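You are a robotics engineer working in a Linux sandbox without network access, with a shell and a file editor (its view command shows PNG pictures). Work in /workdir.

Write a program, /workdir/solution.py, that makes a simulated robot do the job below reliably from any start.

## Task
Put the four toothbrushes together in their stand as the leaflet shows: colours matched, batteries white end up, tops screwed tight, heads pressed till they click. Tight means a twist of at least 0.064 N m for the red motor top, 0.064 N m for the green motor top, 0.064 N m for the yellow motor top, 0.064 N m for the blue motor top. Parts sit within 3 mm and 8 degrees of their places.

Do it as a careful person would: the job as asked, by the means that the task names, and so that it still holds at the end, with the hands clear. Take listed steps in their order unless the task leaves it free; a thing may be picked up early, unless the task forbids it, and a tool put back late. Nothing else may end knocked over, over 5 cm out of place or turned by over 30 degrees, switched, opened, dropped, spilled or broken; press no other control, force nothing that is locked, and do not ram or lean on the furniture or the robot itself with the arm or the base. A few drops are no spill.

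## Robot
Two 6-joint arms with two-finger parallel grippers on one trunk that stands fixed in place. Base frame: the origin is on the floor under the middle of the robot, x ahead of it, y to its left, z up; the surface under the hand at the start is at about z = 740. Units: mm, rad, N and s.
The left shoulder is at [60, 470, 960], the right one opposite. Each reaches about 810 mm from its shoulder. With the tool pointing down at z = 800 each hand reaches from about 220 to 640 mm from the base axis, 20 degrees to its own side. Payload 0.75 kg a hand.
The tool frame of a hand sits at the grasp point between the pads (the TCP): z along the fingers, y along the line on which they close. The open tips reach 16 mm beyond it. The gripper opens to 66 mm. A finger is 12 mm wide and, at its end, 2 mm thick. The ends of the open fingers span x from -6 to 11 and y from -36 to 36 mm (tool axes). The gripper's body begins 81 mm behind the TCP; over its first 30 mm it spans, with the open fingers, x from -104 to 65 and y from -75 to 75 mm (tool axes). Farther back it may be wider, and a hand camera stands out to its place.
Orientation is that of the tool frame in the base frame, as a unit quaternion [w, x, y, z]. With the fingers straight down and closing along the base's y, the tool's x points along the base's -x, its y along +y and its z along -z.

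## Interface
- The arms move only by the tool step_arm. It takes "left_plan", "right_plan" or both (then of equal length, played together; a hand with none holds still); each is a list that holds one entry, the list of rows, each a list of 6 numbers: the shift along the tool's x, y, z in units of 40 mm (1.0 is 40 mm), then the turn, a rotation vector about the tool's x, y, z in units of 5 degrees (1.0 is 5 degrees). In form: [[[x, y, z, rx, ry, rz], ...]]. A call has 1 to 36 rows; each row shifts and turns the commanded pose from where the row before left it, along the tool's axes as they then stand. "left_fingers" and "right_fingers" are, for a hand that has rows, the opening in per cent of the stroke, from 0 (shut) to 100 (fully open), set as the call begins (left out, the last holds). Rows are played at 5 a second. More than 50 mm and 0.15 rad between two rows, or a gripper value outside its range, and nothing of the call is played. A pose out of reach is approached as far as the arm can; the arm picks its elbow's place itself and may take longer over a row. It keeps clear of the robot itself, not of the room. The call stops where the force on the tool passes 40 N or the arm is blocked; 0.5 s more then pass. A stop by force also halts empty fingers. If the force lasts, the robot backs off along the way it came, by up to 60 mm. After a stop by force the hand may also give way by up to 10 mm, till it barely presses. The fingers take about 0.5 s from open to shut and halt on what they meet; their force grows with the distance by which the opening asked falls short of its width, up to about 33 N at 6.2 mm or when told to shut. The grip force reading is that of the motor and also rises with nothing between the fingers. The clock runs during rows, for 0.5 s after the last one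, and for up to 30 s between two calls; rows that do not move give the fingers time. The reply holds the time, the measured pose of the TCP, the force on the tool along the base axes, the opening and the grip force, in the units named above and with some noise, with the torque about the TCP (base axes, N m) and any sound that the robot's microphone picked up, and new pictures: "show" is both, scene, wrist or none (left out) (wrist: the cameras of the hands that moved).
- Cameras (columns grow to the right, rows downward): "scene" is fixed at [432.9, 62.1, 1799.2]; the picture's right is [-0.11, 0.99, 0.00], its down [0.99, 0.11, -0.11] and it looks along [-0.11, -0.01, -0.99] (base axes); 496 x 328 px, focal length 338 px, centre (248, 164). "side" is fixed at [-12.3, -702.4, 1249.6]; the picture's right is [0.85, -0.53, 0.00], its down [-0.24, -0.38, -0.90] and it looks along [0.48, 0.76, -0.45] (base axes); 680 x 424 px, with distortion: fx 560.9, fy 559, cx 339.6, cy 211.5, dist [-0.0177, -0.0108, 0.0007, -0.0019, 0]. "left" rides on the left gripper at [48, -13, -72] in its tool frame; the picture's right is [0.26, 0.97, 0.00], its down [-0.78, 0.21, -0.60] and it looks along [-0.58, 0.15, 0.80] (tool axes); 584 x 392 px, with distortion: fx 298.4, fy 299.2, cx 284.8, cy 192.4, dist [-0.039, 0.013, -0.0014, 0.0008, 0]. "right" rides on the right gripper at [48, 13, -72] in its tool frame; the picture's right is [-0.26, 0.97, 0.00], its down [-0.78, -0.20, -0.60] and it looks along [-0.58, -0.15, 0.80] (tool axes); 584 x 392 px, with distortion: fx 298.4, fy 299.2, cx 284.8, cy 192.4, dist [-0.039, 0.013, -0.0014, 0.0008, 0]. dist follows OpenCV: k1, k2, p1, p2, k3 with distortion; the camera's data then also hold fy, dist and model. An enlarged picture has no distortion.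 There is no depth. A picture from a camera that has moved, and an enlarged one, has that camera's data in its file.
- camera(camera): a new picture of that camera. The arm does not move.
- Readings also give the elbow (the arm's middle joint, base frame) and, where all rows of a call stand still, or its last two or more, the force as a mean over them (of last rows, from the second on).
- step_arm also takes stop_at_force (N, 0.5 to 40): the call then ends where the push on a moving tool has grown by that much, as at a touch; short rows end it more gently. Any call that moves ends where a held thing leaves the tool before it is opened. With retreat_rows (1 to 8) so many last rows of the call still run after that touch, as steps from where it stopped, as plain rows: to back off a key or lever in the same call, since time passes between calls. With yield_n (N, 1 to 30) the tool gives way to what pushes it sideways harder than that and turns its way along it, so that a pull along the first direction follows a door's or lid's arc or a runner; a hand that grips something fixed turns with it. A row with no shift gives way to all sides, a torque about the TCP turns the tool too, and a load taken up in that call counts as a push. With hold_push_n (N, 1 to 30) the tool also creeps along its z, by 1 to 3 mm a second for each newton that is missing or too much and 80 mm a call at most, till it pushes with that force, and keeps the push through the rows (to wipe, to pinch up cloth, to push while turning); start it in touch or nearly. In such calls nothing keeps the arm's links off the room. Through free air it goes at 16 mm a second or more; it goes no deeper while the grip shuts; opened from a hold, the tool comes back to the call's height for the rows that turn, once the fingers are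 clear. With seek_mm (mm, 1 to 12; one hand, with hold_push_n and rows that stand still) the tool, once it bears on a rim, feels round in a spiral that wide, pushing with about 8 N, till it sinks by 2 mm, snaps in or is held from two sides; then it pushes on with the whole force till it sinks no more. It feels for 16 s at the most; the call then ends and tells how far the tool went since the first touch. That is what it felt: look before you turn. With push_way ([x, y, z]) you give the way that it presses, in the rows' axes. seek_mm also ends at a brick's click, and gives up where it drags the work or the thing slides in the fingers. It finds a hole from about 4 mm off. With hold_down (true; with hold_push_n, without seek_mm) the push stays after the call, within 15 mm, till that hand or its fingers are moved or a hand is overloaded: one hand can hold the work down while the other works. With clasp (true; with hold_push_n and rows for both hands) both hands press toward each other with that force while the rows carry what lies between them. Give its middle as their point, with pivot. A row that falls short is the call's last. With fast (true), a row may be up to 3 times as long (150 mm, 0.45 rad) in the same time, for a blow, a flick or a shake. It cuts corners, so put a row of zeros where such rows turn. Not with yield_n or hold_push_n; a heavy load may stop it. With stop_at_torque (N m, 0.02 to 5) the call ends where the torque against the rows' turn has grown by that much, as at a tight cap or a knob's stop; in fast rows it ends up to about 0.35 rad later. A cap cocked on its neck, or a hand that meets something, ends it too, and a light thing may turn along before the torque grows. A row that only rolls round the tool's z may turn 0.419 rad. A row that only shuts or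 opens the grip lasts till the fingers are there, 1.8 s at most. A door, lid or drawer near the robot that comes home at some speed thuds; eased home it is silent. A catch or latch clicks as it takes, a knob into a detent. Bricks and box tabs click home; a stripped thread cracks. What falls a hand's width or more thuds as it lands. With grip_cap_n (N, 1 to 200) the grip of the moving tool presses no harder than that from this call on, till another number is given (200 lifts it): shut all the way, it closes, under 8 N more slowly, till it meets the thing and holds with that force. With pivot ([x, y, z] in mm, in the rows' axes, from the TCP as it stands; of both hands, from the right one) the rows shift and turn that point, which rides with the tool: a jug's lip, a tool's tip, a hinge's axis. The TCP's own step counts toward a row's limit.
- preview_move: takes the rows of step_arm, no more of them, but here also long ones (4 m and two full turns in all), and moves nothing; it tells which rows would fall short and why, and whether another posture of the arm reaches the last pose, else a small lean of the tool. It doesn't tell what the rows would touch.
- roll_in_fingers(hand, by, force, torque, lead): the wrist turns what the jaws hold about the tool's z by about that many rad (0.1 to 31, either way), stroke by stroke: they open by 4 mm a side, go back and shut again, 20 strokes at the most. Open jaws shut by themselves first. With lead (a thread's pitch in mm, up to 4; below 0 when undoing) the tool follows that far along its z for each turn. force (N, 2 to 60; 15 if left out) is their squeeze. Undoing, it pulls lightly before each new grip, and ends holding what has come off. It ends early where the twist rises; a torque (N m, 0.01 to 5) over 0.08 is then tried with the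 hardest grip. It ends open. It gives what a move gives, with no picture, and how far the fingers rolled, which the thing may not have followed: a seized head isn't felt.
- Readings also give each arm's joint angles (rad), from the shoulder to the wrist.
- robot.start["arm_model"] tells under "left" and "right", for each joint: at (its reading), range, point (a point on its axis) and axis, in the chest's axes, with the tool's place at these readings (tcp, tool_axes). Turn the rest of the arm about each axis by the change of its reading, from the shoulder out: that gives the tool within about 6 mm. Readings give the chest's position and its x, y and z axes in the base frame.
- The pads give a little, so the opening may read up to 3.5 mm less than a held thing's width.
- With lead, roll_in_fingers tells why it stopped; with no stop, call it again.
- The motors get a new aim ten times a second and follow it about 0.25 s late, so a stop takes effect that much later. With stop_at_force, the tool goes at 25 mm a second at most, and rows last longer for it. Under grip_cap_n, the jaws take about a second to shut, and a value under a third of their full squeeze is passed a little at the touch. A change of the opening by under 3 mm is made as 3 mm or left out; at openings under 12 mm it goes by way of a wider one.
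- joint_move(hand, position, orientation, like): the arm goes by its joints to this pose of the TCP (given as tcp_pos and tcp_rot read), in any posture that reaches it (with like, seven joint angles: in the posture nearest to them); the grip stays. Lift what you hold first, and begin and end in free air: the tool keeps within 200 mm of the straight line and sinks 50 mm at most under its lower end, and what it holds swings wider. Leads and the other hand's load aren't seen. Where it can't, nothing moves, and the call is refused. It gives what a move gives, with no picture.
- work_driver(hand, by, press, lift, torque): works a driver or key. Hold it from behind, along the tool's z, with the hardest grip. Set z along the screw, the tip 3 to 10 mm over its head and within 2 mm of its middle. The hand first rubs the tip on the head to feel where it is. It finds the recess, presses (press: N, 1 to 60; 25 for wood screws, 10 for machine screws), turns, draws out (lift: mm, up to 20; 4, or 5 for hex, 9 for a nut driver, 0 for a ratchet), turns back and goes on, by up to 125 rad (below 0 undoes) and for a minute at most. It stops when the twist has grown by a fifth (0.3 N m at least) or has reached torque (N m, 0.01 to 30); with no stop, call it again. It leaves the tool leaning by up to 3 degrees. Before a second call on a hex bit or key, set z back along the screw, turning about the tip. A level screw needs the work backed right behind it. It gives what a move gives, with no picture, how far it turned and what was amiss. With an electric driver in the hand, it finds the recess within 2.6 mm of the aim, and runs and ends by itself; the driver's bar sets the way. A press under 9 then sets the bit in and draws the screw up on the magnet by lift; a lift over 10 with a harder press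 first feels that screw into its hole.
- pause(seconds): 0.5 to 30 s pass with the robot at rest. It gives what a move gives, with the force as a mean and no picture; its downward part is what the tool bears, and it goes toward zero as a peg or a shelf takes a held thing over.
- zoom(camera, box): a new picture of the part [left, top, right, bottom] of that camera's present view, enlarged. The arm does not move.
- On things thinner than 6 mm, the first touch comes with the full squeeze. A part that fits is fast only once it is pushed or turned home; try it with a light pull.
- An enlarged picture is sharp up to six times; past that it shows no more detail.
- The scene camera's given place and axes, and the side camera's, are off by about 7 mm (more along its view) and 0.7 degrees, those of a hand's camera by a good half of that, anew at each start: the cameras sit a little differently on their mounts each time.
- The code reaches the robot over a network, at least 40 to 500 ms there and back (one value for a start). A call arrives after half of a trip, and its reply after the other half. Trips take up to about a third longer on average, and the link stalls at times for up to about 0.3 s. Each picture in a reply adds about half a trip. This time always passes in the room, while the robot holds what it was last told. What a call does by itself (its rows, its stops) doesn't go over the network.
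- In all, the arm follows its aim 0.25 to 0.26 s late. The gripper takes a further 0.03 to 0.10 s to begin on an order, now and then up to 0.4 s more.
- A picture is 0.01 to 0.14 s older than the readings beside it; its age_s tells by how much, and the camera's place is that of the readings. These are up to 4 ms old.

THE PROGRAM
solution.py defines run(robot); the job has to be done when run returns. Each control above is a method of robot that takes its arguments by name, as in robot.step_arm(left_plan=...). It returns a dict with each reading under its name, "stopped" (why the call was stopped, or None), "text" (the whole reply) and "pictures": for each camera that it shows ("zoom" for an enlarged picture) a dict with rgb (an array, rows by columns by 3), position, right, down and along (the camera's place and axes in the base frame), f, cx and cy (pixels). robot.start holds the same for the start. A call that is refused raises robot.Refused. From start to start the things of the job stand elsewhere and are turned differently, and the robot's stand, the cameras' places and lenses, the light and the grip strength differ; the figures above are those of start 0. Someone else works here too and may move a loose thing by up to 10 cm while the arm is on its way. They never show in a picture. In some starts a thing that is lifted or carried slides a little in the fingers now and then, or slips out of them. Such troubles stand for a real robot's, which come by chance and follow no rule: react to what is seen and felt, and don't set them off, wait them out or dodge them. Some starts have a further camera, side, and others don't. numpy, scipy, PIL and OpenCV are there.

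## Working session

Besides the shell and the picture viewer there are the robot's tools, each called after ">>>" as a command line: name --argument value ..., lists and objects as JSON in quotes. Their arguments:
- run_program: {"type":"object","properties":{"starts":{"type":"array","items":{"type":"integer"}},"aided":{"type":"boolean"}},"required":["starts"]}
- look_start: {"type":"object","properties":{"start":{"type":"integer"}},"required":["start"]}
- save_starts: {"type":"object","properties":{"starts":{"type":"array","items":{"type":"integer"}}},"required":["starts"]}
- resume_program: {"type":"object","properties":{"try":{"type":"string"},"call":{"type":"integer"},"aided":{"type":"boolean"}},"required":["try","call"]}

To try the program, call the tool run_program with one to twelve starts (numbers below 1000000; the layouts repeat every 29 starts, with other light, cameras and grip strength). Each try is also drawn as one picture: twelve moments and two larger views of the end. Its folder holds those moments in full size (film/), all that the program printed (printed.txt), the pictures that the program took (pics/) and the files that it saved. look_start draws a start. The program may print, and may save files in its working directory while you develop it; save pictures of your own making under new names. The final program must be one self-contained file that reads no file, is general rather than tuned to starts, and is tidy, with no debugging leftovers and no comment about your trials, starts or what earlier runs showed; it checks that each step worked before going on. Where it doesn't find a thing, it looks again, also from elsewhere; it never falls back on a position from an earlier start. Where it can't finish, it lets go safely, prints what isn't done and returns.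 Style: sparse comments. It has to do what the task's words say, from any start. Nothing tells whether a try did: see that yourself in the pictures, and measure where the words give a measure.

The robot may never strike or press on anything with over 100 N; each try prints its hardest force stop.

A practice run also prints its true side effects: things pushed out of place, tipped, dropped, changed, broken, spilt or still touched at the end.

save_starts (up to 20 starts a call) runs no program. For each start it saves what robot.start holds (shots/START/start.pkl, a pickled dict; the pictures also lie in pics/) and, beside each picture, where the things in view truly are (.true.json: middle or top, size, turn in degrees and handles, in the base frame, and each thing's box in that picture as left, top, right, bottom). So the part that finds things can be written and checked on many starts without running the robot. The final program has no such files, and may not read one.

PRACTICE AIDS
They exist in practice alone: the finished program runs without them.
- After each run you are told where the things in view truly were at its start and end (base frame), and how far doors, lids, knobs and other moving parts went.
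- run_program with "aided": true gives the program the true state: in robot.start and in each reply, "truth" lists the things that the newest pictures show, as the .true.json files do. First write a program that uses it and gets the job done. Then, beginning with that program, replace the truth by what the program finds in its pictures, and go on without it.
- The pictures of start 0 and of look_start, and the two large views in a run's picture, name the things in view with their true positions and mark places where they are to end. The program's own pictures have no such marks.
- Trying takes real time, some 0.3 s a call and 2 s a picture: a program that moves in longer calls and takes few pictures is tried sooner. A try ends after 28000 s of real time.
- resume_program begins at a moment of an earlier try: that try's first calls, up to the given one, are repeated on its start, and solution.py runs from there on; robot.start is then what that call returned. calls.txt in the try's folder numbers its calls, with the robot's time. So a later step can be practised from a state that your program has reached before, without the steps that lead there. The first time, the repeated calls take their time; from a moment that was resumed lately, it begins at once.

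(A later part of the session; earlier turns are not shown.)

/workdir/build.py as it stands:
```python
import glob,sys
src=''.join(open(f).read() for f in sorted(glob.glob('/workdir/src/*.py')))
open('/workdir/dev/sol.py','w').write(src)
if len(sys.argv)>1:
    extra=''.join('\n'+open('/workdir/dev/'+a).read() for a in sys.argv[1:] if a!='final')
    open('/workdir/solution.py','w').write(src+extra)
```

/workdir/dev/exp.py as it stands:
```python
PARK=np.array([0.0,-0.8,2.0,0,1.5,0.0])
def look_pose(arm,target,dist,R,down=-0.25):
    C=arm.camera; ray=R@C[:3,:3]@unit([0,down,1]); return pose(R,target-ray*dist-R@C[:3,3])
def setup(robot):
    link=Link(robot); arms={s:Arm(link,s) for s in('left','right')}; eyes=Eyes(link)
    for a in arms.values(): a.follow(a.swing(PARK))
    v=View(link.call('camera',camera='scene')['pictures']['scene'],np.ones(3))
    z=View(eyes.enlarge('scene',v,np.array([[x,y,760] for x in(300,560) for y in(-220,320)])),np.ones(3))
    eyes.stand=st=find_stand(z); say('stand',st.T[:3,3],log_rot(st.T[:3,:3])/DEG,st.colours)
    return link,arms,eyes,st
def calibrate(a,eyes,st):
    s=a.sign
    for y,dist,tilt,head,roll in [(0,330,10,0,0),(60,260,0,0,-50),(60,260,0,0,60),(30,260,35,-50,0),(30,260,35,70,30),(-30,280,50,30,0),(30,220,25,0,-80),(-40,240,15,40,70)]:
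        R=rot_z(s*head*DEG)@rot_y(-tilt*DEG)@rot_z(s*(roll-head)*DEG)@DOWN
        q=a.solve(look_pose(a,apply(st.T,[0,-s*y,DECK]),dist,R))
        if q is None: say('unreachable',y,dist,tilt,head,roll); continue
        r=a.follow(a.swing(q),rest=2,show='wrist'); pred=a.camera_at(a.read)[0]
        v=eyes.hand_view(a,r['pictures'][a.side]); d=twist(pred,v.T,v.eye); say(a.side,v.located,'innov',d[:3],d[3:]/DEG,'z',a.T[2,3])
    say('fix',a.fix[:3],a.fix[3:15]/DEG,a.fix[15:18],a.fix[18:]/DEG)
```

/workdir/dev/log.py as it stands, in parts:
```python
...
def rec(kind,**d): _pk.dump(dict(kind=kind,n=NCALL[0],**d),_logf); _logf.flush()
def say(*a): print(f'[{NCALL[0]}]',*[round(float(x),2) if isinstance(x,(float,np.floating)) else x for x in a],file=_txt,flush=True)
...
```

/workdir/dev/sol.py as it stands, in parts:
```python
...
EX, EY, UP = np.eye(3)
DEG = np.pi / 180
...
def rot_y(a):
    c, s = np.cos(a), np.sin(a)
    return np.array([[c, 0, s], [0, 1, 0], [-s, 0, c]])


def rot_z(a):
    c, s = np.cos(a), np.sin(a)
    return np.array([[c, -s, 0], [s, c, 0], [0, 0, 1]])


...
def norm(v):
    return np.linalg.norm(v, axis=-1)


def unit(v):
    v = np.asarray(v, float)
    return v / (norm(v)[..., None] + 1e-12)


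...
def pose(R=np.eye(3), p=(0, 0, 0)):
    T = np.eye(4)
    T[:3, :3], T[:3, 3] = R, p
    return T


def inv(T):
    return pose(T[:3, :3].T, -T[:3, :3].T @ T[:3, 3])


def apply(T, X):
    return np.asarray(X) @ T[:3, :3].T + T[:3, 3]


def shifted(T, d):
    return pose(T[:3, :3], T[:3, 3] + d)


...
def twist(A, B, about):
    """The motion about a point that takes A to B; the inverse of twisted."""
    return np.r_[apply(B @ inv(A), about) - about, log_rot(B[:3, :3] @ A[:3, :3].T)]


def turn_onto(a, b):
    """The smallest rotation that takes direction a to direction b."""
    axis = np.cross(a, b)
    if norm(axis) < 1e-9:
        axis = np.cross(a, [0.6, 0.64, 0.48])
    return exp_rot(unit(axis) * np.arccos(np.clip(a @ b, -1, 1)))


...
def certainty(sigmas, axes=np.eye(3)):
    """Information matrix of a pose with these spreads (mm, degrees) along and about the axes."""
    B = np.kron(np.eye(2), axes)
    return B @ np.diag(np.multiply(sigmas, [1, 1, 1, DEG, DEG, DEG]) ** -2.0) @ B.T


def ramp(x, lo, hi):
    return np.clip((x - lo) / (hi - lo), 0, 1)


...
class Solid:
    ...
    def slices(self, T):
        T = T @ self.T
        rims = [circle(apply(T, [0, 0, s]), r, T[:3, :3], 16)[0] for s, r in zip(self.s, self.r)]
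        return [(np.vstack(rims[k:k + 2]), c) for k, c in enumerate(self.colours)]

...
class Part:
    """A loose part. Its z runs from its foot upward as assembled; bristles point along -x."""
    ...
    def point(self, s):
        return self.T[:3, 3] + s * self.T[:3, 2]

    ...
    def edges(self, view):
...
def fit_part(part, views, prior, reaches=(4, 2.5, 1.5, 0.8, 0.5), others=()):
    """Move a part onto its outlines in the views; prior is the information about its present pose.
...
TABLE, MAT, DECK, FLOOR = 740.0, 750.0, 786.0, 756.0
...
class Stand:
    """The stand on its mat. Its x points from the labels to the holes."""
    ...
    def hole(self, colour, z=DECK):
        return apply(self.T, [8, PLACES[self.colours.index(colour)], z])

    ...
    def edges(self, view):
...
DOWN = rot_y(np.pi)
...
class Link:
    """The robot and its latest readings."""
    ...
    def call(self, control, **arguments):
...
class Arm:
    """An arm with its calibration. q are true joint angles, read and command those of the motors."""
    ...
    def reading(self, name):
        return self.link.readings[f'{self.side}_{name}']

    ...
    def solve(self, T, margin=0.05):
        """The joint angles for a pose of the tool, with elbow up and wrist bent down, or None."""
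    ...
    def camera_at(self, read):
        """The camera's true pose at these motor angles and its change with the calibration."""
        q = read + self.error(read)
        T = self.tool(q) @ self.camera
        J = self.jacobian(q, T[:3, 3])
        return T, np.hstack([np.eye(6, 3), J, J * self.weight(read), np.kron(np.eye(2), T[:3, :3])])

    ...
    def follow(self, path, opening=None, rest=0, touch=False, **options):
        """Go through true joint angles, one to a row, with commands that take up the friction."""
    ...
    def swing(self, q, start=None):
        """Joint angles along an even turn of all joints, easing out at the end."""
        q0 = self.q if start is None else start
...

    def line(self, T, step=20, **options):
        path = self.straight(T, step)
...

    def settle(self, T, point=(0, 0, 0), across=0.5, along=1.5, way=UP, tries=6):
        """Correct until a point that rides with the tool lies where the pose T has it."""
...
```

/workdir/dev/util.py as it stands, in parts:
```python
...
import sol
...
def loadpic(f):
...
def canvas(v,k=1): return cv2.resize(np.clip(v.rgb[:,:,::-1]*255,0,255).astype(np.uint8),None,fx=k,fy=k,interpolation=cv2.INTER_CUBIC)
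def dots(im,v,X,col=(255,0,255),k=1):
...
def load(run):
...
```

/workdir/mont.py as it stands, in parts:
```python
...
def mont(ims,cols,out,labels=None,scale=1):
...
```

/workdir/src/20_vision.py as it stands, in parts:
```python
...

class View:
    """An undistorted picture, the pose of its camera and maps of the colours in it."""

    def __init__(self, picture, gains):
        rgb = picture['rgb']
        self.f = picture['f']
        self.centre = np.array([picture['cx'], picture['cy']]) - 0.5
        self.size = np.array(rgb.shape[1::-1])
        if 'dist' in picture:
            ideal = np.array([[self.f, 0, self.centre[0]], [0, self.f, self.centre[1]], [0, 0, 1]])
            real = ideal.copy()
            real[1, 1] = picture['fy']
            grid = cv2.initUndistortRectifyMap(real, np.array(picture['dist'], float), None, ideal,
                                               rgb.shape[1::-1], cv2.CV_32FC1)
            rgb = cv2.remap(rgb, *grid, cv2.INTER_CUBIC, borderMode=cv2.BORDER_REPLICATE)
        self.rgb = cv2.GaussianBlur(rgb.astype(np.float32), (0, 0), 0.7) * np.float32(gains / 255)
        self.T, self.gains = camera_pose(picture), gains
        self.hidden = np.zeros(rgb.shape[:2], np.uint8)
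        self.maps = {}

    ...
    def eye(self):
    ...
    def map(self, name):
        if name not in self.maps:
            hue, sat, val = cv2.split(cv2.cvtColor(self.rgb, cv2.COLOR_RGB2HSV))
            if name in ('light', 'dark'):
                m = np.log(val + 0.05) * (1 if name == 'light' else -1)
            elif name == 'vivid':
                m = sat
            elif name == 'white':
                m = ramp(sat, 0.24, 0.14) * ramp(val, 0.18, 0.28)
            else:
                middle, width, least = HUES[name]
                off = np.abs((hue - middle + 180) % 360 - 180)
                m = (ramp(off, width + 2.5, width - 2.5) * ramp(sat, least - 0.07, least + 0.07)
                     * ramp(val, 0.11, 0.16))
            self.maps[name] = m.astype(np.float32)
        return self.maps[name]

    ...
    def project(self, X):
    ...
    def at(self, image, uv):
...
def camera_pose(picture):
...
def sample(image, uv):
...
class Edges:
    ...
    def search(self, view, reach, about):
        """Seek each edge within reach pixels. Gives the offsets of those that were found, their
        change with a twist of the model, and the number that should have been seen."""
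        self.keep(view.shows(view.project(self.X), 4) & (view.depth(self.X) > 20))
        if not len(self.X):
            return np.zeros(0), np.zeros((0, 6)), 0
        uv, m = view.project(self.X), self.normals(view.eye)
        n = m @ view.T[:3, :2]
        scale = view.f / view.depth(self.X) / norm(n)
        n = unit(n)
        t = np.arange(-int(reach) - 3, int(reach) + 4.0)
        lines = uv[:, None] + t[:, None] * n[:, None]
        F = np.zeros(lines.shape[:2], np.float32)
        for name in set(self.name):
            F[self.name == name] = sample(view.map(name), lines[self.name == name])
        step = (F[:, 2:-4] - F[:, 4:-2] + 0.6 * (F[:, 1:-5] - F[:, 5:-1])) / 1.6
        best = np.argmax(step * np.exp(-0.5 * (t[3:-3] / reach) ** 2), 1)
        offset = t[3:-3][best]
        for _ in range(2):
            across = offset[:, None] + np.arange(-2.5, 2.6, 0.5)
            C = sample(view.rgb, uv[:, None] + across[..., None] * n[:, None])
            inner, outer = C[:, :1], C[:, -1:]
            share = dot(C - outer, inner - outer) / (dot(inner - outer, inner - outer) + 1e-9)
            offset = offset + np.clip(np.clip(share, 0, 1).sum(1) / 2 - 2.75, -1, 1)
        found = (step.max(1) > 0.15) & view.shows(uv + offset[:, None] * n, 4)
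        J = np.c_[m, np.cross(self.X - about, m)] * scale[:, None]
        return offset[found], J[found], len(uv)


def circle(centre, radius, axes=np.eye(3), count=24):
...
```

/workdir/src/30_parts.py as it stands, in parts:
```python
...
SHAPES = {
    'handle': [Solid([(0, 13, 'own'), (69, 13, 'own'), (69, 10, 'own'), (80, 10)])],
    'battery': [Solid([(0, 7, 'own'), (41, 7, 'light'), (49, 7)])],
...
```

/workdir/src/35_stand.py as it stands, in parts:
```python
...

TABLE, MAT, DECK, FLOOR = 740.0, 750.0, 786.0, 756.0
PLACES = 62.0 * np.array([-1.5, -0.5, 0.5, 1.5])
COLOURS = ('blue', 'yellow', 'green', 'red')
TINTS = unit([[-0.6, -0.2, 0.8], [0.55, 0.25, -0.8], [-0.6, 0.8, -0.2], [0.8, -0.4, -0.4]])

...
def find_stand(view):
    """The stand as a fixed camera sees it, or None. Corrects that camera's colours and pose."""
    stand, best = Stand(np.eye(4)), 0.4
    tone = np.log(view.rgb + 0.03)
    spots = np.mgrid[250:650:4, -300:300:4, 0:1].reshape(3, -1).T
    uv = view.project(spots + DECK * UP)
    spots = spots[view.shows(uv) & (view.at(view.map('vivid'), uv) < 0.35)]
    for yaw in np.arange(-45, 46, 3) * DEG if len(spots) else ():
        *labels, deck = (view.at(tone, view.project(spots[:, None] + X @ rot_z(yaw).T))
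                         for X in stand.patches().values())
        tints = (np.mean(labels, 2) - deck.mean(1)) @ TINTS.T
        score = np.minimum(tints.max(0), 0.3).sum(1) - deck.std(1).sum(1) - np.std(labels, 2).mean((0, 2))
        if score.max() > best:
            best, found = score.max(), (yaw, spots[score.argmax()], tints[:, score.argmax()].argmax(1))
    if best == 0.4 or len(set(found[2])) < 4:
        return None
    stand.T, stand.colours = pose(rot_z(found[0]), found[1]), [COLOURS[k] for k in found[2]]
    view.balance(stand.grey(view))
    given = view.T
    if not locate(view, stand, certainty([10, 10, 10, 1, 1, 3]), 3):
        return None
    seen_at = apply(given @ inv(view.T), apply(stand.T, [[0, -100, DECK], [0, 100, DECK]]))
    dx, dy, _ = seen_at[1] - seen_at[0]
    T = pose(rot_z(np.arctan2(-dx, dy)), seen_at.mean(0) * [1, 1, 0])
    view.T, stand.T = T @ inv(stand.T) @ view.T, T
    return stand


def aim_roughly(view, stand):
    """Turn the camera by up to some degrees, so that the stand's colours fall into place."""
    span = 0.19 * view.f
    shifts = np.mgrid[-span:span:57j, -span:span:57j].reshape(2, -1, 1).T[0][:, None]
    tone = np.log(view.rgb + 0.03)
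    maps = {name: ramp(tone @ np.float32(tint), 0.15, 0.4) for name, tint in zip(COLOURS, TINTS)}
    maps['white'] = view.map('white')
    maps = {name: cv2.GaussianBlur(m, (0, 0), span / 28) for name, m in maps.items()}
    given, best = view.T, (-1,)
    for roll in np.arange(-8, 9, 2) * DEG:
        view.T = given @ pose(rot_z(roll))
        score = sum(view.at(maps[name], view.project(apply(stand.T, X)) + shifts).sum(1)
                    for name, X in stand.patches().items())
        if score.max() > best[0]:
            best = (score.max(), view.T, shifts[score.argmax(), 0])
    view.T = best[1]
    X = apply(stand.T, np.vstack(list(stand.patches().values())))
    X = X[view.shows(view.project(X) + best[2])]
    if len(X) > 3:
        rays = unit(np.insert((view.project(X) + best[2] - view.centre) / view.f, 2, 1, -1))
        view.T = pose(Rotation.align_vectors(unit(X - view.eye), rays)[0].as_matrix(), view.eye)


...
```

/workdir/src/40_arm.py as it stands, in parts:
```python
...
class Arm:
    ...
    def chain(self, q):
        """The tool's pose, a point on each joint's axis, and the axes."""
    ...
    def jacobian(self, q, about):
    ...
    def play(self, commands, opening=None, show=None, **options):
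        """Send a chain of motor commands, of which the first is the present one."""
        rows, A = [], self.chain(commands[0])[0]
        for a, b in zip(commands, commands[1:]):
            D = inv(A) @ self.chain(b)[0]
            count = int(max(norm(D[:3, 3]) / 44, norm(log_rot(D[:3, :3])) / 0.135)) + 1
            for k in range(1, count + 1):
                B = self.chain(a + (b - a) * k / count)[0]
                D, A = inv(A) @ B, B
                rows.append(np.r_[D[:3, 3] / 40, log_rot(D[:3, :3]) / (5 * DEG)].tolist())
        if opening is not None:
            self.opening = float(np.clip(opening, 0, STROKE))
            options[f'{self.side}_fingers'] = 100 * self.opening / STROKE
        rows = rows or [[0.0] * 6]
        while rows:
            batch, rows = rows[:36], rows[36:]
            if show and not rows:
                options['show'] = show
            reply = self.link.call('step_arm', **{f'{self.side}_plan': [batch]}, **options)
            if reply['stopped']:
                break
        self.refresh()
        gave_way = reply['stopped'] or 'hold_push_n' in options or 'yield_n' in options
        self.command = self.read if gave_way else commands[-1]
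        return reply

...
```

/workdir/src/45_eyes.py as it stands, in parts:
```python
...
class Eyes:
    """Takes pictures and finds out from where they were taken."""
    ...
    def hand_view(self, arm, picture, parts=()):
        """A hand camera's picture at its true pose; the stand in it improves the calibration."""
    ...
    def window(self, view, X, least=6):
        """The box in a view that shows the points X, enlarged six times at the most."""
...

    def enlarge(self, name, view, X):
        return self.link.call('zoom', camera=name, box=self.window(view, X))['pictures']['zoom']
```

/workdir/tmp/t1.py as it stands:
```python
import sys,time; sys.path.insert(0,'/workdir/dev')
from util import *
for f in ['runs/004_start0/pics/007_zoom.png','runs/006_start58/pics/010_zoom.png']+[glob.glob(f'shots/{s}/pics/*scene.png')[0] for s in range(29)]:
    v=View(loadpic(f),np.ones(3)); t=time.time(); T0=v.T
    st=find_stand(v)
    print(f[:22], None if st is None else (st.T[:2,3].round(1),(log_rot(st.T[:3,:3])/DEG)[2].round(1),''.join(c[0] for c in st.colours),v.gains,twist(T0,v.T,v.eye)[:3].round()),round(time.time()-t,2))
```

```bash
cd /workdir
python3 - <<'E'
s=open('/workdir/src/45_eyes.py').read()
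a=s.index('    def enlarge')
s=s[:a]+'''    def enlarge(self, name, view, X, least=6):
        picture = self.link.call('zoom', camera=name, box=self.window(view, X, least))['pictures']['zoom']
        close = View(picture, self.gains[name])
        close.T = view.T @ inv(view.given) @ close.given
        rays = np.insert((np.indices(close.size).T - close.centre) / close.f, 2, 1, -1)
        close.hidden = view.at(view.hidden, view.project(apply(close.T, 100 * rays)))
        return close
'''
open('/workdir/src/45_eyes.py','w').write(s)
s=open('/workdir/src/20_vision.py').read()
s=s.replace("        self.T, self.gains = camera_pose(picture), gains\n","        self.T = self.given = camera_pose(picture)\n        self.gains = gains\n")
open('/workdir/src/20_vision.py','w').write(s)
s=open('/workdir/dev/exp.py').read()
s=s.replace("z=View(eyes.enlarge('scene',v,np.array([[x,y,760] for x in(300,560) for y in(-220,320)])),np.ones(3))","z=eyes.enlarge('scene',v,np.array([[x,y,760] for x in(300,560) for y in(-220,320)]))")
s=s.replace("[(0,330,10,0,0),(60,260,0,0,-50),(60,260,0,0,60),(30,260,35,-50,0),","[(60,330,20,40,0),(90,260,15,45,-50),(60,260,10,45,60),(60,260,45,-20,0),")
s+='''
def tool_rot(heading,tilt): return rot_z(heading)@rot_y(-tilt)@DOWN
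def heading(a,p): d=p-a.shoulder; return np.arctan2(d[1],d[0])
def snapshot(name,link,arms,eyes,parts,**more):
    d=dict(arms={s:{k:v for k,v in a.__dict__.items() if k!='link'} for s,a in arms.items()},gains=eyes.gains,stand=eyes.stand.__dict__,parts={k:(p.kind,p.colour,p.T) for k,p in parts.items()},more=more,n=NCALL[0])
    _pk.dump(d,open(f'/workdir/tmp/state_{name}.pkl','wb')); say('snapshot',name); print('snapshot',name,NCALL[0])
def restore(robot,name):
    d=_pk.load(open(f'/workdir/tmp/state_{name}.pkl','rb')); link=Link(robot); arms={}; NCALL[0]=d['n']
    for s,x in d['arms'].items(): a=arms[s]=Arm.__new__(Arm); a.__dict__.update(x); a.link=link
    eyes=Eyes.__new__(Eyes); eyes.link=link; eyes.gains=d['gains']; eyes.stand=Stand(np.eye(4)); eyes.stand.__dict__.update(d['stand'])
    return link,arms,eyes,eyes.stand,{k:Part(*v) for k,v in d['parts'].items()},d['more']
def pts(part,m=8): 
    X=np.vstack([x for s in part.solids for x,_ in s.slices(part.T)]); return X+m*unit(X-part.middle)
def look(a,eyes,part,parts=(),more=None):
    v=eyes.hand_view(a,a.link.call('camera',camera=a.side)['pictures'][a.side],parts)
    X=pts(part) if more is None else np.vstack([pts(part),more])
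    z=eyes.enlarge(a.side,v,X); z.file='pics/'+sorted(_os.listdir('pics'))[-1][:-4].rstrip('.')+'.png'
    rec('zoom',file=z.file,T=z.T,gains=z.gains,hidden=z.hidden,part=(part.kind,part.colour,part.T),tool=a.T)
    return v,z
def drawfit(z,parts,name):
    im=np.clip(z.rgb[:,:,::-1]*255,0,255).astype(np.uint8).copy()
    for p in parts:
        for u in z.project(p.edges(z).X): cv2.circle(im,tuple(np.round(u*8).astype(int)),5,(255,0,255),-1,cv2.LINE_AA,3)
    cv2.imwrite(f'fit_{NCALL[0]:03d}_{name}.png',im)
def status(a,tag=''):
    say(tag,'tcp',a.T[:3,3].round(1),'F',np.array(a.reading('wrist_force')).round(1),'Tq',a.reading('wrist_torque'),'w',a.reading('gripper_width'),'g',a.reading('grip_force'))
def go(a,T,**o):
    q=a.solve(T); assert q is not None,'unreachable'; return a.follow(a.swing(q),**o)
def pick(a,eyes,part,s,tilt,opening,parts=(),head=None,**o):
    R=tool_rot(heading(a,part.middle) if head is None else head,tilt)
    up=lambda d:pose(R,part.point(s)+UP*d)
    go(a,up(max(130,a.T[2,3]-part.point(s)[2])),opening=opening); a.line(up(part.length-s+35),rest=2)
    v,z=look(a,eyes,part,parts); T0=part.T
    sh=fit_part(part,[z],certainty([10,10,.1,.05,.05,20]),(8,5,3,1.5,.8,.5)); say('fit',str(part),sh,twist(T0,part.T,part.middle)[:3],v.located); drawfit(z,[part],'pre')
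    a.line(up(0),10,rest=1); say('miss',twist(a.T,up(0),a.T[:3,3])[:3]); a.follow([],opening=0,rest=5,**o); status(a,'gripped')
    v,z=look(a,eyes,part,parts); T0=part.T
    sh=fit_part(part,[z],certainty([3,3,.2,2,2,20]),(3,1.5,.8,.5)); H=inv(a.T)@part.T; say('fit',sh,twist(T0,part.T,part.middle),'in hand',apply(H,[0,0,s]),H[:3,2]); drawfit(z,[part],'grip')
    a.line(shifted(a.T,UP*(930-part.point(0)[2])),25,rest=1); status(a,'lifted'); part.T=a.T@H
    v,z=look(a,eyes,part,parts)
    sh=fit_part(part,[z],certainty([3,3,3,3,3,20]),(3,1.5,.8,.5)); H2=inv(a.T)@part.T; say('free fit',sh,'in hand',apply(H2,[0,0,s]),H2[:3,2],'foot shift',H2[:3,3]-H[:3,3]); drawfit(z,[part],'lift')
    return H,H2
def over(a,H,p,head):
    """tool pose with the held part upright at p"""
    R=a.T[:3,:3]; R=turn_onto(R@H[:3,2],UP)@R; R=rot_z(head-np.arctan2(R[1,1],R[0,1])+np.pi/2)@R
    return pose(R,p-R@H[:3,3])
def peek(link,eyes,name,p,size=45):
    v=View(link.call('camera',camera=name)['pictures'][name],np.ones(3)) if name not in _fixed else _fixed[name]; _fixed[name]=v
    eyes.enlarge(name,v,p+size*np.array([UP,-UP,EY,-EY]))
_fixed={}
def watch(b,eyes,p,dist=200):
    R=tool_rot(heading(b,p),45*DEG); go(b,look_pose(b,p,dist,R,-0.3),rest=1)
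def spy(b,eyes,p,size=45):
    v=View(b.link.call('camera',camera=b.side)['pictures'][b.side],eyes.gains[b.side]) if b.side not in _fixed else _fixed[b.side]; _fixed[b.side]=v
    v.T=b.camera_at(b.read)[0]; z=eyes.enlarge(b.side,v,p+size*np.array([UP,-UP])); z.file='pics/'+sorted(_os.listdir('pics'))[-1][:-4].rstrip('.')+'.png'
    rec('zoom',file=z.file,T=z.T,gains=z.gains,hidden=z.hidden); return z
'''
open('/workdir/dev/exp.py','w').write(s)
E
cat > dev/e2.py <<'E'
def run(robot):
    link,arms,eyes,st=setup(robot); a,b=arms['left'],arms['right']
    calibrate(b,eyes,st); b.follow(b.swing(PARK)); calibrate(a,eyes,st)
    w=lambda x,y,z:pose(st.T[:3,:3],apply(st.T,[x-423,y-58,z]))
    parts=dict(handle=Part('handle','green',w(584,336,740)),battery=Part('battery','purple',w(355,275,750)),top=Part('top','green',w(455,233,750)),ring=Part('ring','green',w(290,342,740)),head=Part('head','white',w(513,233,750)))
    watch(b,eyes,st.hole('green',850),230)
    H,H2=pick(a,eyes,parts['handle'],55,25*DEG,45)
    T=over(a,H,st.hole('green',DECK+6),-30*DEG); go(a,shifted(T,70*UP)); a.line(T,12,rest=1); say('settle',a.settle(T,H[:3,3])); status(a)
    parts['handle'].T=a.T@H
    v,z=look(a,eyes,parts['handle'],[parts['handle']]); drawfit(z,[parts['handle']],'over'); z=spy(b,eyes,st.hole('green',810)); drawfit(z,[parts['handle']],'spy')
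    snapshot('a',link,arms,eyes,parts,H=H,H2=H2)
    for k in range(7):
        a.line(shifted(a.T,-6*UP),3,touch=True,stop_at_force=10,rest=2); status(a,'down'); say(apply(inv(st.T)@a.T,H[:3,3]))
    spy(b,eyes,st.hole('green',810))
E
python3 build.py log.py exp.py e2.py
```

```text
(no output)
```

>>> run_program --starts '[5]'

```text
start 5: the program crashed; ended at 79 s after 21 calls; force stops 0; side effects: none; picture: runs/009_start5/film.png
truly, at the start (base frame, mm): red brush handle middle [455.0, 293.0, 790.0], turned -90.0 degrees; purple battery middle [390.0, 351.0, 775.0], turned 71.0 degrees; red name ring middle [329.0, 187.0, 754.0], turned 79.0 degrees; green brush handle middle [584.0, 336.0, 780.0], turned 56.0 degrees; purple battery middle [355.0, 275.0, 775.0], turned -173.0 degrees; green name ring middle [290.0, 342.0, 744.0], turned 89.0 degrees; yellow brush handle middle [568.0, -181.0, 780.0], turned -109.0 degrees; purple battery middle [338.0, -2.0, 775.0], turned -130.0 degrees; yellow name ring middle [413.0, -185.0, 754.0], turned -3.0 degrees; blue brush handle middle [594.0, -229.0, 780.0], turned 161.0 degrees; purple battery middle [421.0, -230.0, 775.0], turned 78.0 degrees; blue name ring middle [398.0, -278.0, 744.0], turned -32.0 degrees; red motor top middle [486.0, 422.0, 753.0], turned 89.0 degrees; white brush head middle [513.0, 233.0, 784.0], turned -90.0 degrees; green motor top middle [455.0, 233.0, 790.0], turned -90.0 degrees; white brush head middle [513.0, 293.0, 784.0], turned -90.0 degrees
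truly, at the end (base frame, mm): red brush handle middle [455.0, 293.0, 790.0], turned -90.0 degrees; purple battery middle [390.0, 351.0, 775.0], turned 71.0 degrees; red name ring middle [329.0, 187.0, 754.0], turned 79.0 degrees; green brush handle middle [584.0, 336.0, 780.0], turned 56.0 degrees; purple battery middle [355.0, 275.0, 775.0], turned -173.0 degrees; green name ring middle [290.0, 342.0, 744.0], turned 89.0 degrees; yellow brush handle middle [568.0, -181.0, 780.0], turned -109.0 degrees; purple battery middle [338.0, -2.0, 775.0], turned -130.0 degrees; yellow name ring middle [413.0, -185.0, 754.0], turned -3.0 degrees; blue brush handle middle [594.0, -229.0, 780.0], turned 161.0 degrees; purple battery middle [421.0, -230.0, 775.0], turned 78.0 degrees; blue name ring middle [398.0, -278.0, 744.0], turned -32.0 degrees; red motor top middle [486.0, 422.0, 753.0], turned 89.0 degrees; white brush head middle [513.0, 233.0, 784.0], turned -90.0 degrees; green motor top middle [455.0, 233.0, 790.0], turned -90.0 degrees; white brush head middle [513.0, 293.0, 784.0], turned -90.0 degrees
Traceback (most recent call last):
  File "solution.py", line 937, in run
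    watch(b,eyes,st.hole('green',850),230)
    ~~~~~^^^^^^^^^^^^^^^^^^^^^^^^^^^^^^^^^
  File "solution.py", line 926, in watch
    R=tool_rot(heading(b,p),45*DEG); go(b,look_pose(b,p,dist,R,-0.3),rest=1)
                                     ~~^^^^^^^^^^^^^^^^^^^^^^^^^^^^^^^^^^^^^
  File "solution.py", line 903, in go
    q=a.solve(T); assert q is not None,'unreachable'; return a.follow(a.swing(q),**o)
                         ^^^^^^^^^^^^^
AssertionError: unreachable
```

```bash
cd /workdir && python3 - <<'E'
s=open('/workdir/dev/exp.py').read()
s=s.replace("""    R=tool_rot(heading(b,p),45*DEG); go(b,look_pose(b,p,dist,R,-0.3),rest=1)""","""    for t in (55,45,35,25):
        T=look_pose(b,p,dist,tool_rot(b.sign*95*DEG,t*DEG),-0.25)
        if b.solve(T) is not None: say('watch',t,T[:3,3]); return go(b,T,rest=1)""")
open('/workdir/dev/exp.py','w').write(s)
E
python3 build.py log.py exp.py e2.py; cat runs/009_start5/log.txt | cut -c1-150
```

```text
[4] stand [431.14  54.74   0.  ] [0.   0.   0.61] ['blue', 'yellow', 'green', 'red']
[5] right True innov [ 6.24 -8.87  0.12] [-0.38  0.98  0.88] z 984.79
[6] right True innov [0.2  3.53 1.1 ] [ 0.09 -0.19 -0.01] z 953.09
[7] right True innov [-1.33  0.39 -0.91] [ 0.3  -0.24  0.03] z 945.88
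[8] right True innov [ 0.26 -1.49 -0.29] [-0.07  0.33  0.04] z 866.96
[9] right True innov [ 0.97 -1.45 -0.34] [0.26 0.16 0.16] z 913.68
[10] right True innov [ 1.39 -1.27  1.34] [ 0.04  0.37 -0.01] z 875.73
[11] right True innov [-0.81 -0.41 -0.83] [-0.07 -0.26  0.01] z 904.7
[12] right True innov [-1.33 -0.51 -0.75] [ 0.03 -0.19  0.02] z 927.21
[12] fix [13.84 -6.47  1.47] [ 0.16 -0.82  0.8   1.01  0.22 -1.07  0.    0.02  0.02  0.59 -0.39  0.  ] [-1.18 -2.67 -0.55] [ 0.04 -0.03 -0.03]
[14] left True innov [ 3.9  -3.92  2.54] [-0.04  1.29  2.93] z 989.81
[15] left True innov [ 0.21 -1.6   0.64] [-0.03 -0.43  0.03] z 950.02
[16] left True innov [ 1.06 -0.99  0.86] [-0.22  0.02  0.05] z 942.75
[17] left True innov [2.54 1.95 2.17] [0.16 0.78 0.17] z 871.59
[18] left True innov [ 1.25  1.53 -0.05] [-0.4   0.47 -0.14] z 907.62
[19] left True innov [0.6  1.54 1.41] [-0.22  0.37 -0.07] z 876.45
[20] left True innov [-0.81 -0.65 -1.38] [ 0.2  -0.33  0.05] z 901.21
[21] left True innov [-1.29  0.11 -0.7 ] [ 0.07 -0.18  0.07] z 921.45
[21] fix [ 4.62 -9.6   2.08] [-1.02 -0.74  0.56  0.38  0.77  1.83  0.    0.04  0.06  0.54  0.04  0.03] [ 0.82 -0.19 -2.8 ] [ 0.24 -0.21 -0.22]
```

>>> run_program --starts '[5]'

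```text
start 5: the program ran to its end; ended at 116 s after 48 calls; force stops 0; side effects: tb handle green is still touched; picture: runs/010_start5/film.png
truly, at the start (base frame, mm): red brush handle middle [455.0, 293.0, 790.0], turned -90.0 degrees; purple battery middle [390.0, 351.0, 775.0], turned 71.0 degrees; red name ring middle [329.0, 187.0, 754.0], turned 79.0 degrees; green brush handle middle [584.0, 336.0, 780.0], turned 56.0 degrees; purple battery middle [355.0, 275.0, 775.0], turned -173.0 degrees; green name ring middle [290.0, 342.0, 744.0], turned 89.0 degrees; yellow brush handle middle [568.0, -181.0, 780.0], turned -109.0 degrees; purple battery middle [338.0, -2.0, 775.0], turned -130.0 degrees; yellow name ring middle [413.0, -185.0, 754.0], turned -3.0 degrees; blue brush handle middle [594.0, -229.0, 780.0], turned 161.0 degrees; purple battery middle [421.0, -230.0, 775.0], turned 78.0 degrees; blue name ring middle [398.0, -278.0, 744.0], turned -32.0 degrees; red motor top middle [486.0, 422.0, 753.0], turned 89.0 degrees; white brush head middle [513.0, 233.0, 784.0], turned -90.0 degrees; green motor top middle [455.0, 233.0, 790.0], turned -90.0 degrees; white brush head middle [513.0, 293.0, 784.0], turned -90.0 degrees
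truly, at the end (base frame, mm): red brush handle middle [455.0, 293.0, 790.0], turned -90.0 degrees; purple battery middle [390.0, 351.0, 775.0], turned 71.0 degrees; red name ring middle [329.0, 187.0, 754.0], turned 79.0 degrees; green brush handle middle [434.0, 88.0, 798.0], turned 42.0 degrees; purple battery middle [355.0, 275.0, 775.0], turned -173.0 degrees; green name ring middle [290.0, 342.0, 744.0], turned 89.0 degrees; yellow brush handle middle [568.0, -181.0, 780.0], turned -109.0 degrees; purple battery middle [338.0, -2.0, 775.0], turned -130.0 degrees; yellow name ring middle [413.0, -185.0, 754.0], turned -3.0 degrees; blue brush handle middle [594.0, -229.0, 780.0], turned 161.0 degrees; purple battery middle [421.0, -230.0, 775.0], turned 78.0 degrees; blue name ring middle [398.0, -278.0, 744.0], turned -32.0 degrees; red motor top middle [486.0, 422.0, 753.0], turned 89.0 degrees; white brush head middle [514.0, 233.0, 784.0], turned -90.0 degrees; green motor top middle [455.0, 233.0, 790.0], turned -90.0 degrees; white brush head middle [514.0, 293.0, 784.0], turned -90.0 degrees
snapshot a 40
```

```bash
cd /workdir && tail -n +20 runs/010_start5/log.txt | cut -c1-220; python3 mont.py 3 1 runs/010_start5/fit_*.png $(ls runs/010_start5/pics/*zoom.png | tail -1); head -c 600 runs/010_start5/calls.txt; tail -3 runs/010_start5/calls.txt | cut -c1-200
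```

```text
[21] watch 55 [440.87 -50.65 902.7 ]
[26] fit green handle 0.09 [-4.79  3.22 -0.  ] False
[27] miss [ 0.51 -0.43 -0.47]
[28] gripped tcp [583.5 337.7 794.7] F [ 0.3 -0.4  6.1] Tq [0.09, 0.12, -0.02] w 24.8 g 23.2
[30] fit 0.19 [ 1.26 -0.24  0.02 -0.02  0.01  0.03] in hand [-2.07  0.48  0.61] [-0.42  0.02 -0.91]
[31] lifted tcp [580.9 337.7 981.7] F [-0.5  0.  -4.5] Tq [-0.06, -0.16, 0.0] w 24.8 g 23.4
[33] free fit 0.45 in hand [-6.81  1.78  3.7 ] [-0.41 -0.02 -0.91] foot shift [-5.24  3.72  3.31]
[36] settle 0.32
[36]  tcp [436.4  86.6 846.7] F [ 5.9 -8.8 -3.8] Tq [0.16, 0.13, 0.08] w 24.8 g 22.5
[40] snapshot a
[41] down tcp [436.6  86.8 840.6] F [ 0.7 -1.9  2.9] Tq [0.18, 0.14, 0.03] w 24.8 g 22.9
[41] [  7.97  31.24 785.92]
[42] down tcp [437.   86.4 834.6] F [-0.6 -1.9  3.3] Tq [0.11, 0.16, 0.08] w 24.8 g 23.0
[42] [  8.28  30.74 779.89]
[43] down tcp [437.2  86.1 828. ] F [-0.3 -0.4  3.2] Tq [0.14, 0.2, 0.06] w 24.8 g 23.7
[43] [  8.46  30.43 773.38]
[44] down tcp [437.1  85.8 821.7] F [-0.3 -1.   3.6] Tq [0.13, 0.18, 0.08] w 24.8 g 23.5
[44] [  8.32  30.16 767.03]
[45] down tcp [437.3  85.9 815.1] F [-0.4 -0.6  4. ] Tq [0.14, 0.18, 0.04] w 24.8 g 23.9
[45] [  8.62  30.22 760.43]
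[46]    > step_arm ["stopped in row 5 (left hand): the force on the tool changed by as much as was asked; the commanded pose now lies on the row's line, as far along as the tool got"] stopped in row 5 (left hand): the fo
[46] down tcp [437.6  86.  812.8] F [-1.4  0.9  3.8] Tq [0.0, 0.0, -0.03] w 24.8 g 22.9
[46] [  8.96  30.36 758.17]
[47]    > step_arm ["stopped in row 3 (left hand): the force on the tool changed by as much as was asked; the commanded pose now lies on the row's line, as far along as the tool got"] stopped in row 3 (left hand): the fo
[47] down tcp [437.5  85.7 812.8] F [-2.6  2.5  3.9] Tq [-0.06, -0.08, -0.04] w 24.8 g 22.7
[47] [  9.07  29.92 758.18]
1 2.4 s step_arm
2 6.5 s step_arm
3 6.6 s camera
4 6.9 s zoom
5 12.2 s step_arm
6 15.0 s step_arm
7 19.3 s step_arm
8 23.2 s step_arm
9 27.6 s step_arm
10 31.0 s step_arm
11 34.9 s step_arm
12 40.5 s step_arm
13 45.7 s step_arm
14 49.3 s step_arm
15 52.1 s step_arm
16 56.7 s step_arm
17 60.5 s step_arm
18 65.1 s step_arm
19 69.0 s step_arm
20 72.9 s step_arm
21 78.4 s step_arm
22 84.0 s step_arm
23 86.9 s step_arm
24 88.8 s step_arm
25 89.0 s camera
26 89.2 s zoom
27 91.6 s step_arm
28 93.5 s step_arm
29 93.6 s camera
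30 93.9 s zoom
31 96.7 s step_arm
32 96.8 s camera
33 97.1 s zoom
34 99.8 s 46 114.5 s step_arm
47 115.9 s step_arm
48 116.1 s zoom
```

View /workdir/tmp/m.png

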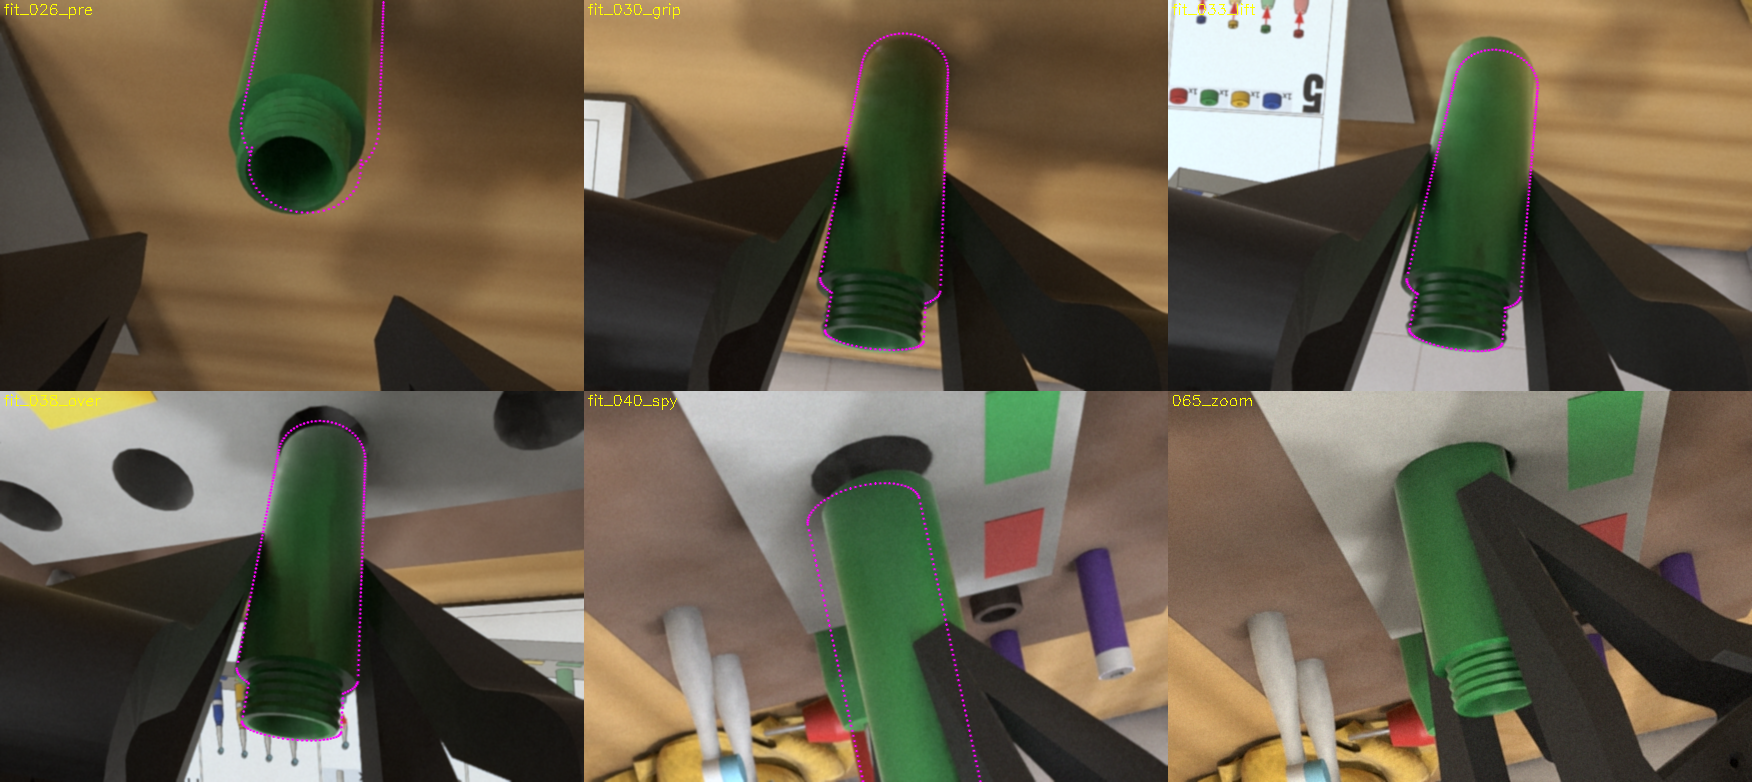

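```bash
cd /workdir && cat > tmp/t2.py <<'E'
import sys; sys.path.insert(0,'/workdir/dev')
from util import *
L=[x for x in load('runs/010_start5') if x['kind']=='zoom']
ims=[]
for x in L[:3]:
    print(x['file'],x['gains'])
    im=cv2.imread('runs/010_start5/'+x['file'])
    x0=210 if x is L[0] else 220
    c=im[20:220,x0:x0+180]; ims.append(cv2.resize(c,None,fx=3,fy=3,interpolation=cv2.INTER_CUBIC))
    row=im[110,x0:x0+170,::-1]
print(row[30:60:2].tolist()); print(row[135:165:2].tolist())
mont(ims,3,'tmp/m.png')
E
python3 tmp/t2.py
```

```text
pics/038_zoom.png [0.92 1.   1.09]
pics/043_zoom.png [0.92 1.   1.09]
pics/047_zoom.png [0.92 1.   1.09]
[[95, 66, 41], [98, 69, 42], [96, 66, 40], [97, 63, 38], [101, 70, 41], [98, 65, 38], [100, 69, 40], [102, 70, 40], [111, 79, 47], [103, 83, 48], [182, 193, 147], [161, 182, 132], [142, 169, 116], [129, 158, 103], [117, 151, 94]]
[[96, 99, 46], [106, 106, 50], [123, 116, 59], [141, 130, 72], [149, 127, 70], [183, 137, 81], [184, 132, 77], [183, 132, 77], [186, 134, 80], [187, 134, 77], [191, 136, 81], [191, 138, 82], [190, 139, 82], [191, 139, 83], [193, 139, 83]]
```

View /workdir/tmp/m.png

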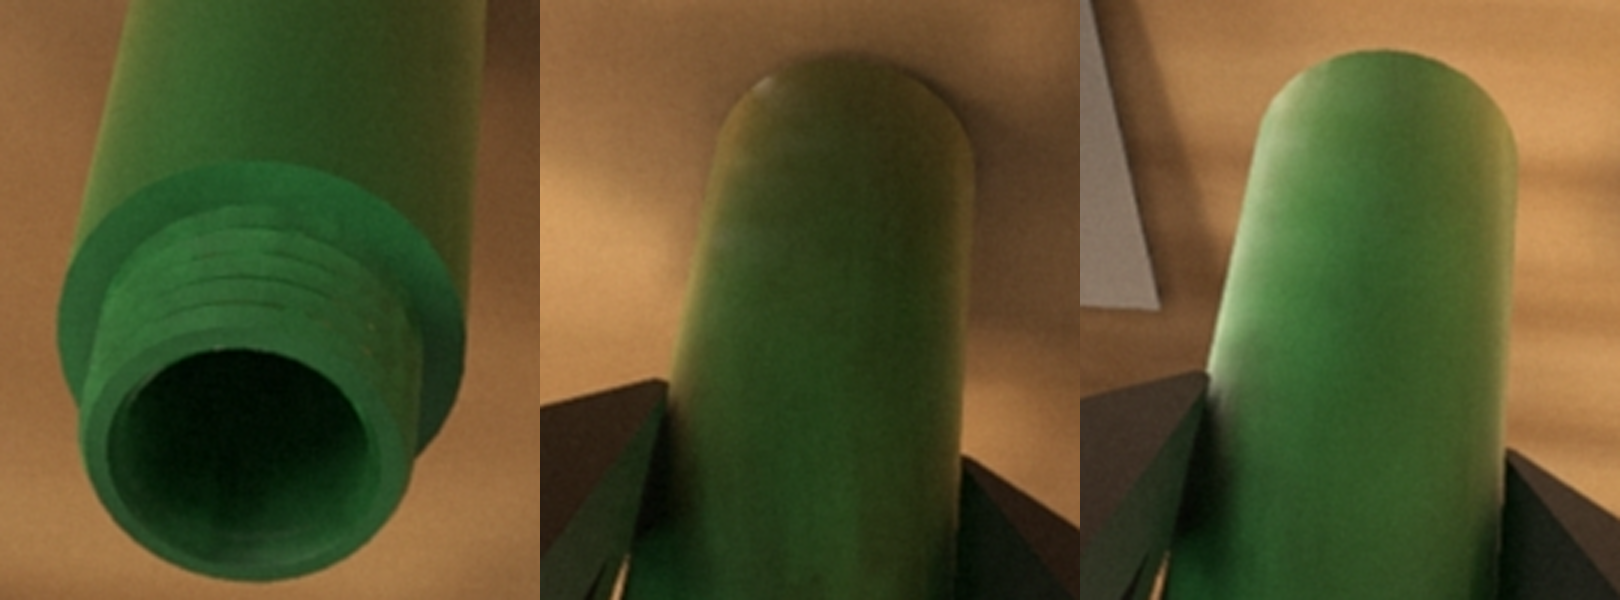

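```bash
cd /workdir && python3 - <<'E'
s=open('/workdir/src/20_vision.py').read()
a=s.index("        t = np.arange(-int(reach) - 3"); b=s.index("        for _ in range(2):\n            across")
s=s[:a]+'''        deep = int(np.clip(1.5 * scale.mean(), 3, 10))
        t = np.arange(-int(reach) - deep, int(reach) + 4.0)
        lines = uv[:, None] + t[:, None] * n[:, None]
        beside = n[:, None, ::-1] * [1.5, -1.5]
        C = sum(sample(view.rgb, lines + k * beside) for k in (-1, 0, 1)) / 3
        F = np.zeros(lines.shape[:2], np.float32)
        for name in set(self.name):
            F[self.name == name] = shade(C[self.name == name], name)
        inside = np.mean([F[:, deep - k:-3 - k] for k in range(2, deep + 1)], 0)
        step = np.sqrt(norm(C[:, deep + 1:-2] - C[:, deep - 1:-4]))
        step *= ramp(inside - F[:, deep + 2:-1] / 2 - F[:, deep + 3:] / 2, 0.04, 0.25)
        t = t[deep:-3]
        offset = t[np.argmax(step * np.exp(-0.3 * (t / reach) ** 2), 1)]
'''+s[b:]
s=s.replace("""            hue, sat, val = cv2.split(cv2.cvtColor(self.rgb, cv2.COLOR_RGB2HSV))
            if name in ('light', 'dark'):
                m = np.log(val + 0.05) * (1 if name == 'light' else -1)
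            elif name == 'vivid':
                m = sat
            elif name == 'white':""","""            hue, sat, val = cv2.split(cv2.cvtColor(self.rgb, cv2.COLOR_RGB2HSV))
            if name == 'white':""")
s=s.replace('''

class View:''','''TINTS = {'red': (1, -0.8, -0.2), 'green': (-0.8, 1, -0.2), 'blue': (-0.7, -0.3, 1),
         'yellow': (0, 1, -1), 'purple': (0, -1, 1), 'cyan': (-1.5, 0.5, 1),
         'light': (0, 0.2, 0.8), 'dark': (-0.4, -0.4, -0.2)}


def shade(rgb, name):
    """A measure that is higher on things of this colour than on their usual backgrounds."""
    if name == 'vivid':
        return 1 - rgb.min(-1) / (rgb.max(-1) + 0.03)
    return np.log(np.maximum(rgb, 0) + 0.04) @ np.float32(TINTS[name])


class View:''',1)
open('/workdir/src/20_vision.py','w').write(s)
s=open('/workdir/src/35_stand.py').read()
s=s.replace("TINTS = unit([[-0.6, -0.2, 0.8], [0.55, 0.25, -0.8], [-0.6, 0.8, -0.2], [0.8, -0.4, -0.4]])","LABELS = unit([[-0.6, -0.2, 0.8], [0.55, 0.25, -0.8], [-0.6, 0.8, -0.2], [0.8, -0.4, -0.4]])").replace("TINTS.T","LABELS.T").replace("zip(COLOURS, TINTS)","zip(COLOURS, LABELS)").replace("view.at(view.map('vivid'), uv)","shade(view.at(view.rgb, uv), 'vivid')").replace("FLOOR = 740.0, 750.0, 786.0, 756.0","FLOOR = 740.0, 750.0, 786.0, 758.0")
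open('/workdir/src/35_stand.py','w').write(s)
s=open('/workdir/src/30_parts.py').read()
s=s.replace("(69, 10, 'own'), (80, 10)])]","(69, 10, 'own'), (80, 10)], bore=[(80, 7.8, 1)])]")
open('/workdir/src/30_parts.py','w').write(s)
s=open('/workdir/src/40_arm.py').read()
s=s.replace("""        rows, A = [], self.chain(commands[0])[0]
""","""        rows, passed, A = [], [commands[0]], self.chain(commands[0])[0]
""")
s=s.replace("""                B = self.chain(a + (b - a) * k / count)[0]
""","""                passed.append(a + (b - a) * k / count)
                B = self.chain(passed[-1])[0]
""")
s=s.replace("""        gave_way = reply['stopped'] or 'hold_push_n' in options or 'yield_n' in options
        self.command = self.read if gave_way else commands[-1]
""","""        self.command = commands[-1]
        if 'hold_push_n' in options or 'yield_n' in options:
            self.command = self.read
        elif reply['stopped']:
            fine = [a + (b - a) * t for a, b in zip(passed, passed[1:]) for t in np.linspace(0, 1, 21)]
            J = self.jacobian(self.read, self.T[:3, 3]) * np.repeat([1, 100], 3)[:, None]
            self.command = min(fine + passed, key=lambda q: norm(J @ (q - self.read)))
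""")
open('/workdir/src/40_arm.py','w').write(s)
s=open('/workdir/dev/util.py').read()
s+='''
def logview(run,x):
    v=View(loadpic(run+'/'+x['file']),x['gains']); v.T=x['T']
    if 'hidden' in x: v.hidden=x['hidden']
    return v
def showfit(v,parts,k=1):
    im=canvas(v,k)
    for p in parts: dots(im,v,p.edges(v).X,k=k)
    return im
'''
open('/workdir/dev/util.py','w').write(s)
E
python3 build.py; cat > tmp/t2.py <<'E'
import sys; sys.path.insert(0,'/workdir/dev')
from util import *
run='runs/010_start5'
L=[x for x in load(run) if x['kind']=='zoom']
ims=[]
for i,x in enumerate(L[:5]):
    v=logview(run,x); p=Part(*x.get('part',L[3]['part'])); T0=p.T
    sh=fit_part(p,[v],certainty([10,10,.1,.05,.05,20]) if i==0 else certainty([3,3,3,3,3,20]),(8,5,3,1.5,.8,.5)[2*(i>0):])
    H=inv(x.get('tool',L[3]['tool']))@p.T
    print(round(sh,2),p.T[:3,3],p.axis,apply(H,[0,0,55]),H[:3,3]); ims.append(showfit(v,[p]))
mont(ims,3,'tmp/m.png')
E
python3 tmp/t2.py; python3 tmp/t1.py | head -8 | cut -c1-100
```

```text
0.83 [585.31 335.48 739.73] [-0. -0.  1.] [31.39 -0.02 53.39] [ 54.94   0.19 103.09]
0.45 [589.5  337.17 739.73] [-0.03  0.    1.  ] [-3.81  0.58  1.75] [17.54  0.95 52.44]
0.91 [584.35 336.7  927.24] [0.01 0.01 1.  ] [-3.94  0.35  1.24] [19.19 -0.05 51.14]
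0.71 [440.18  85.99 791.38] [ 0.01 -0.02  1.  ] [-4.09  0.48  2.05] [19.87  0.27 51.56]
0.3 [434.97  86.51 791.83] [ 0.05 -0.16  0.99] [-4.92 -7.45  2.66] [24.   -1.85 49.1 ]
runs/004_start0/pics/0 (array([426.7,   6. ]), np.float64(0.1), 'bygr', array([0.99, 0.98, 1.03]), a
runs/006_start58/pics/ (array([427.5,  16. ]), np.float64(-1.2), 'bygr', array([1.05, 0.99, 0.96]), 
shots/0/pics/000_scene (array([426.7,   5.9]), np.float64(0.1), 'bygr', array([0.98, 0.98, 1.03]), a
shots/1/pics/000_scene (array([478. ,   6.4]), np.float64(-0.4), 'bygr', array([0.93, 1.01, 1.07]), 
shots/2/pics/000_scene (array([434.4,  60.6]), np.float64(-0.1), 'bygr', array([0.94, 1.  , 1.07]), 
shots/3/pics/000_scene (array([415.2, 112.5]), np.float64(-0.4), 'bygr', array([0.9 , 1.02, 1.1 ]), 
shots/4/pics/000_scene (array([437.,  64.]), np.float64(-0.2), 'bygr', array([0.95, 0.99, 1.06]), ar
shots/5/pics/000_scene None 0.76
```

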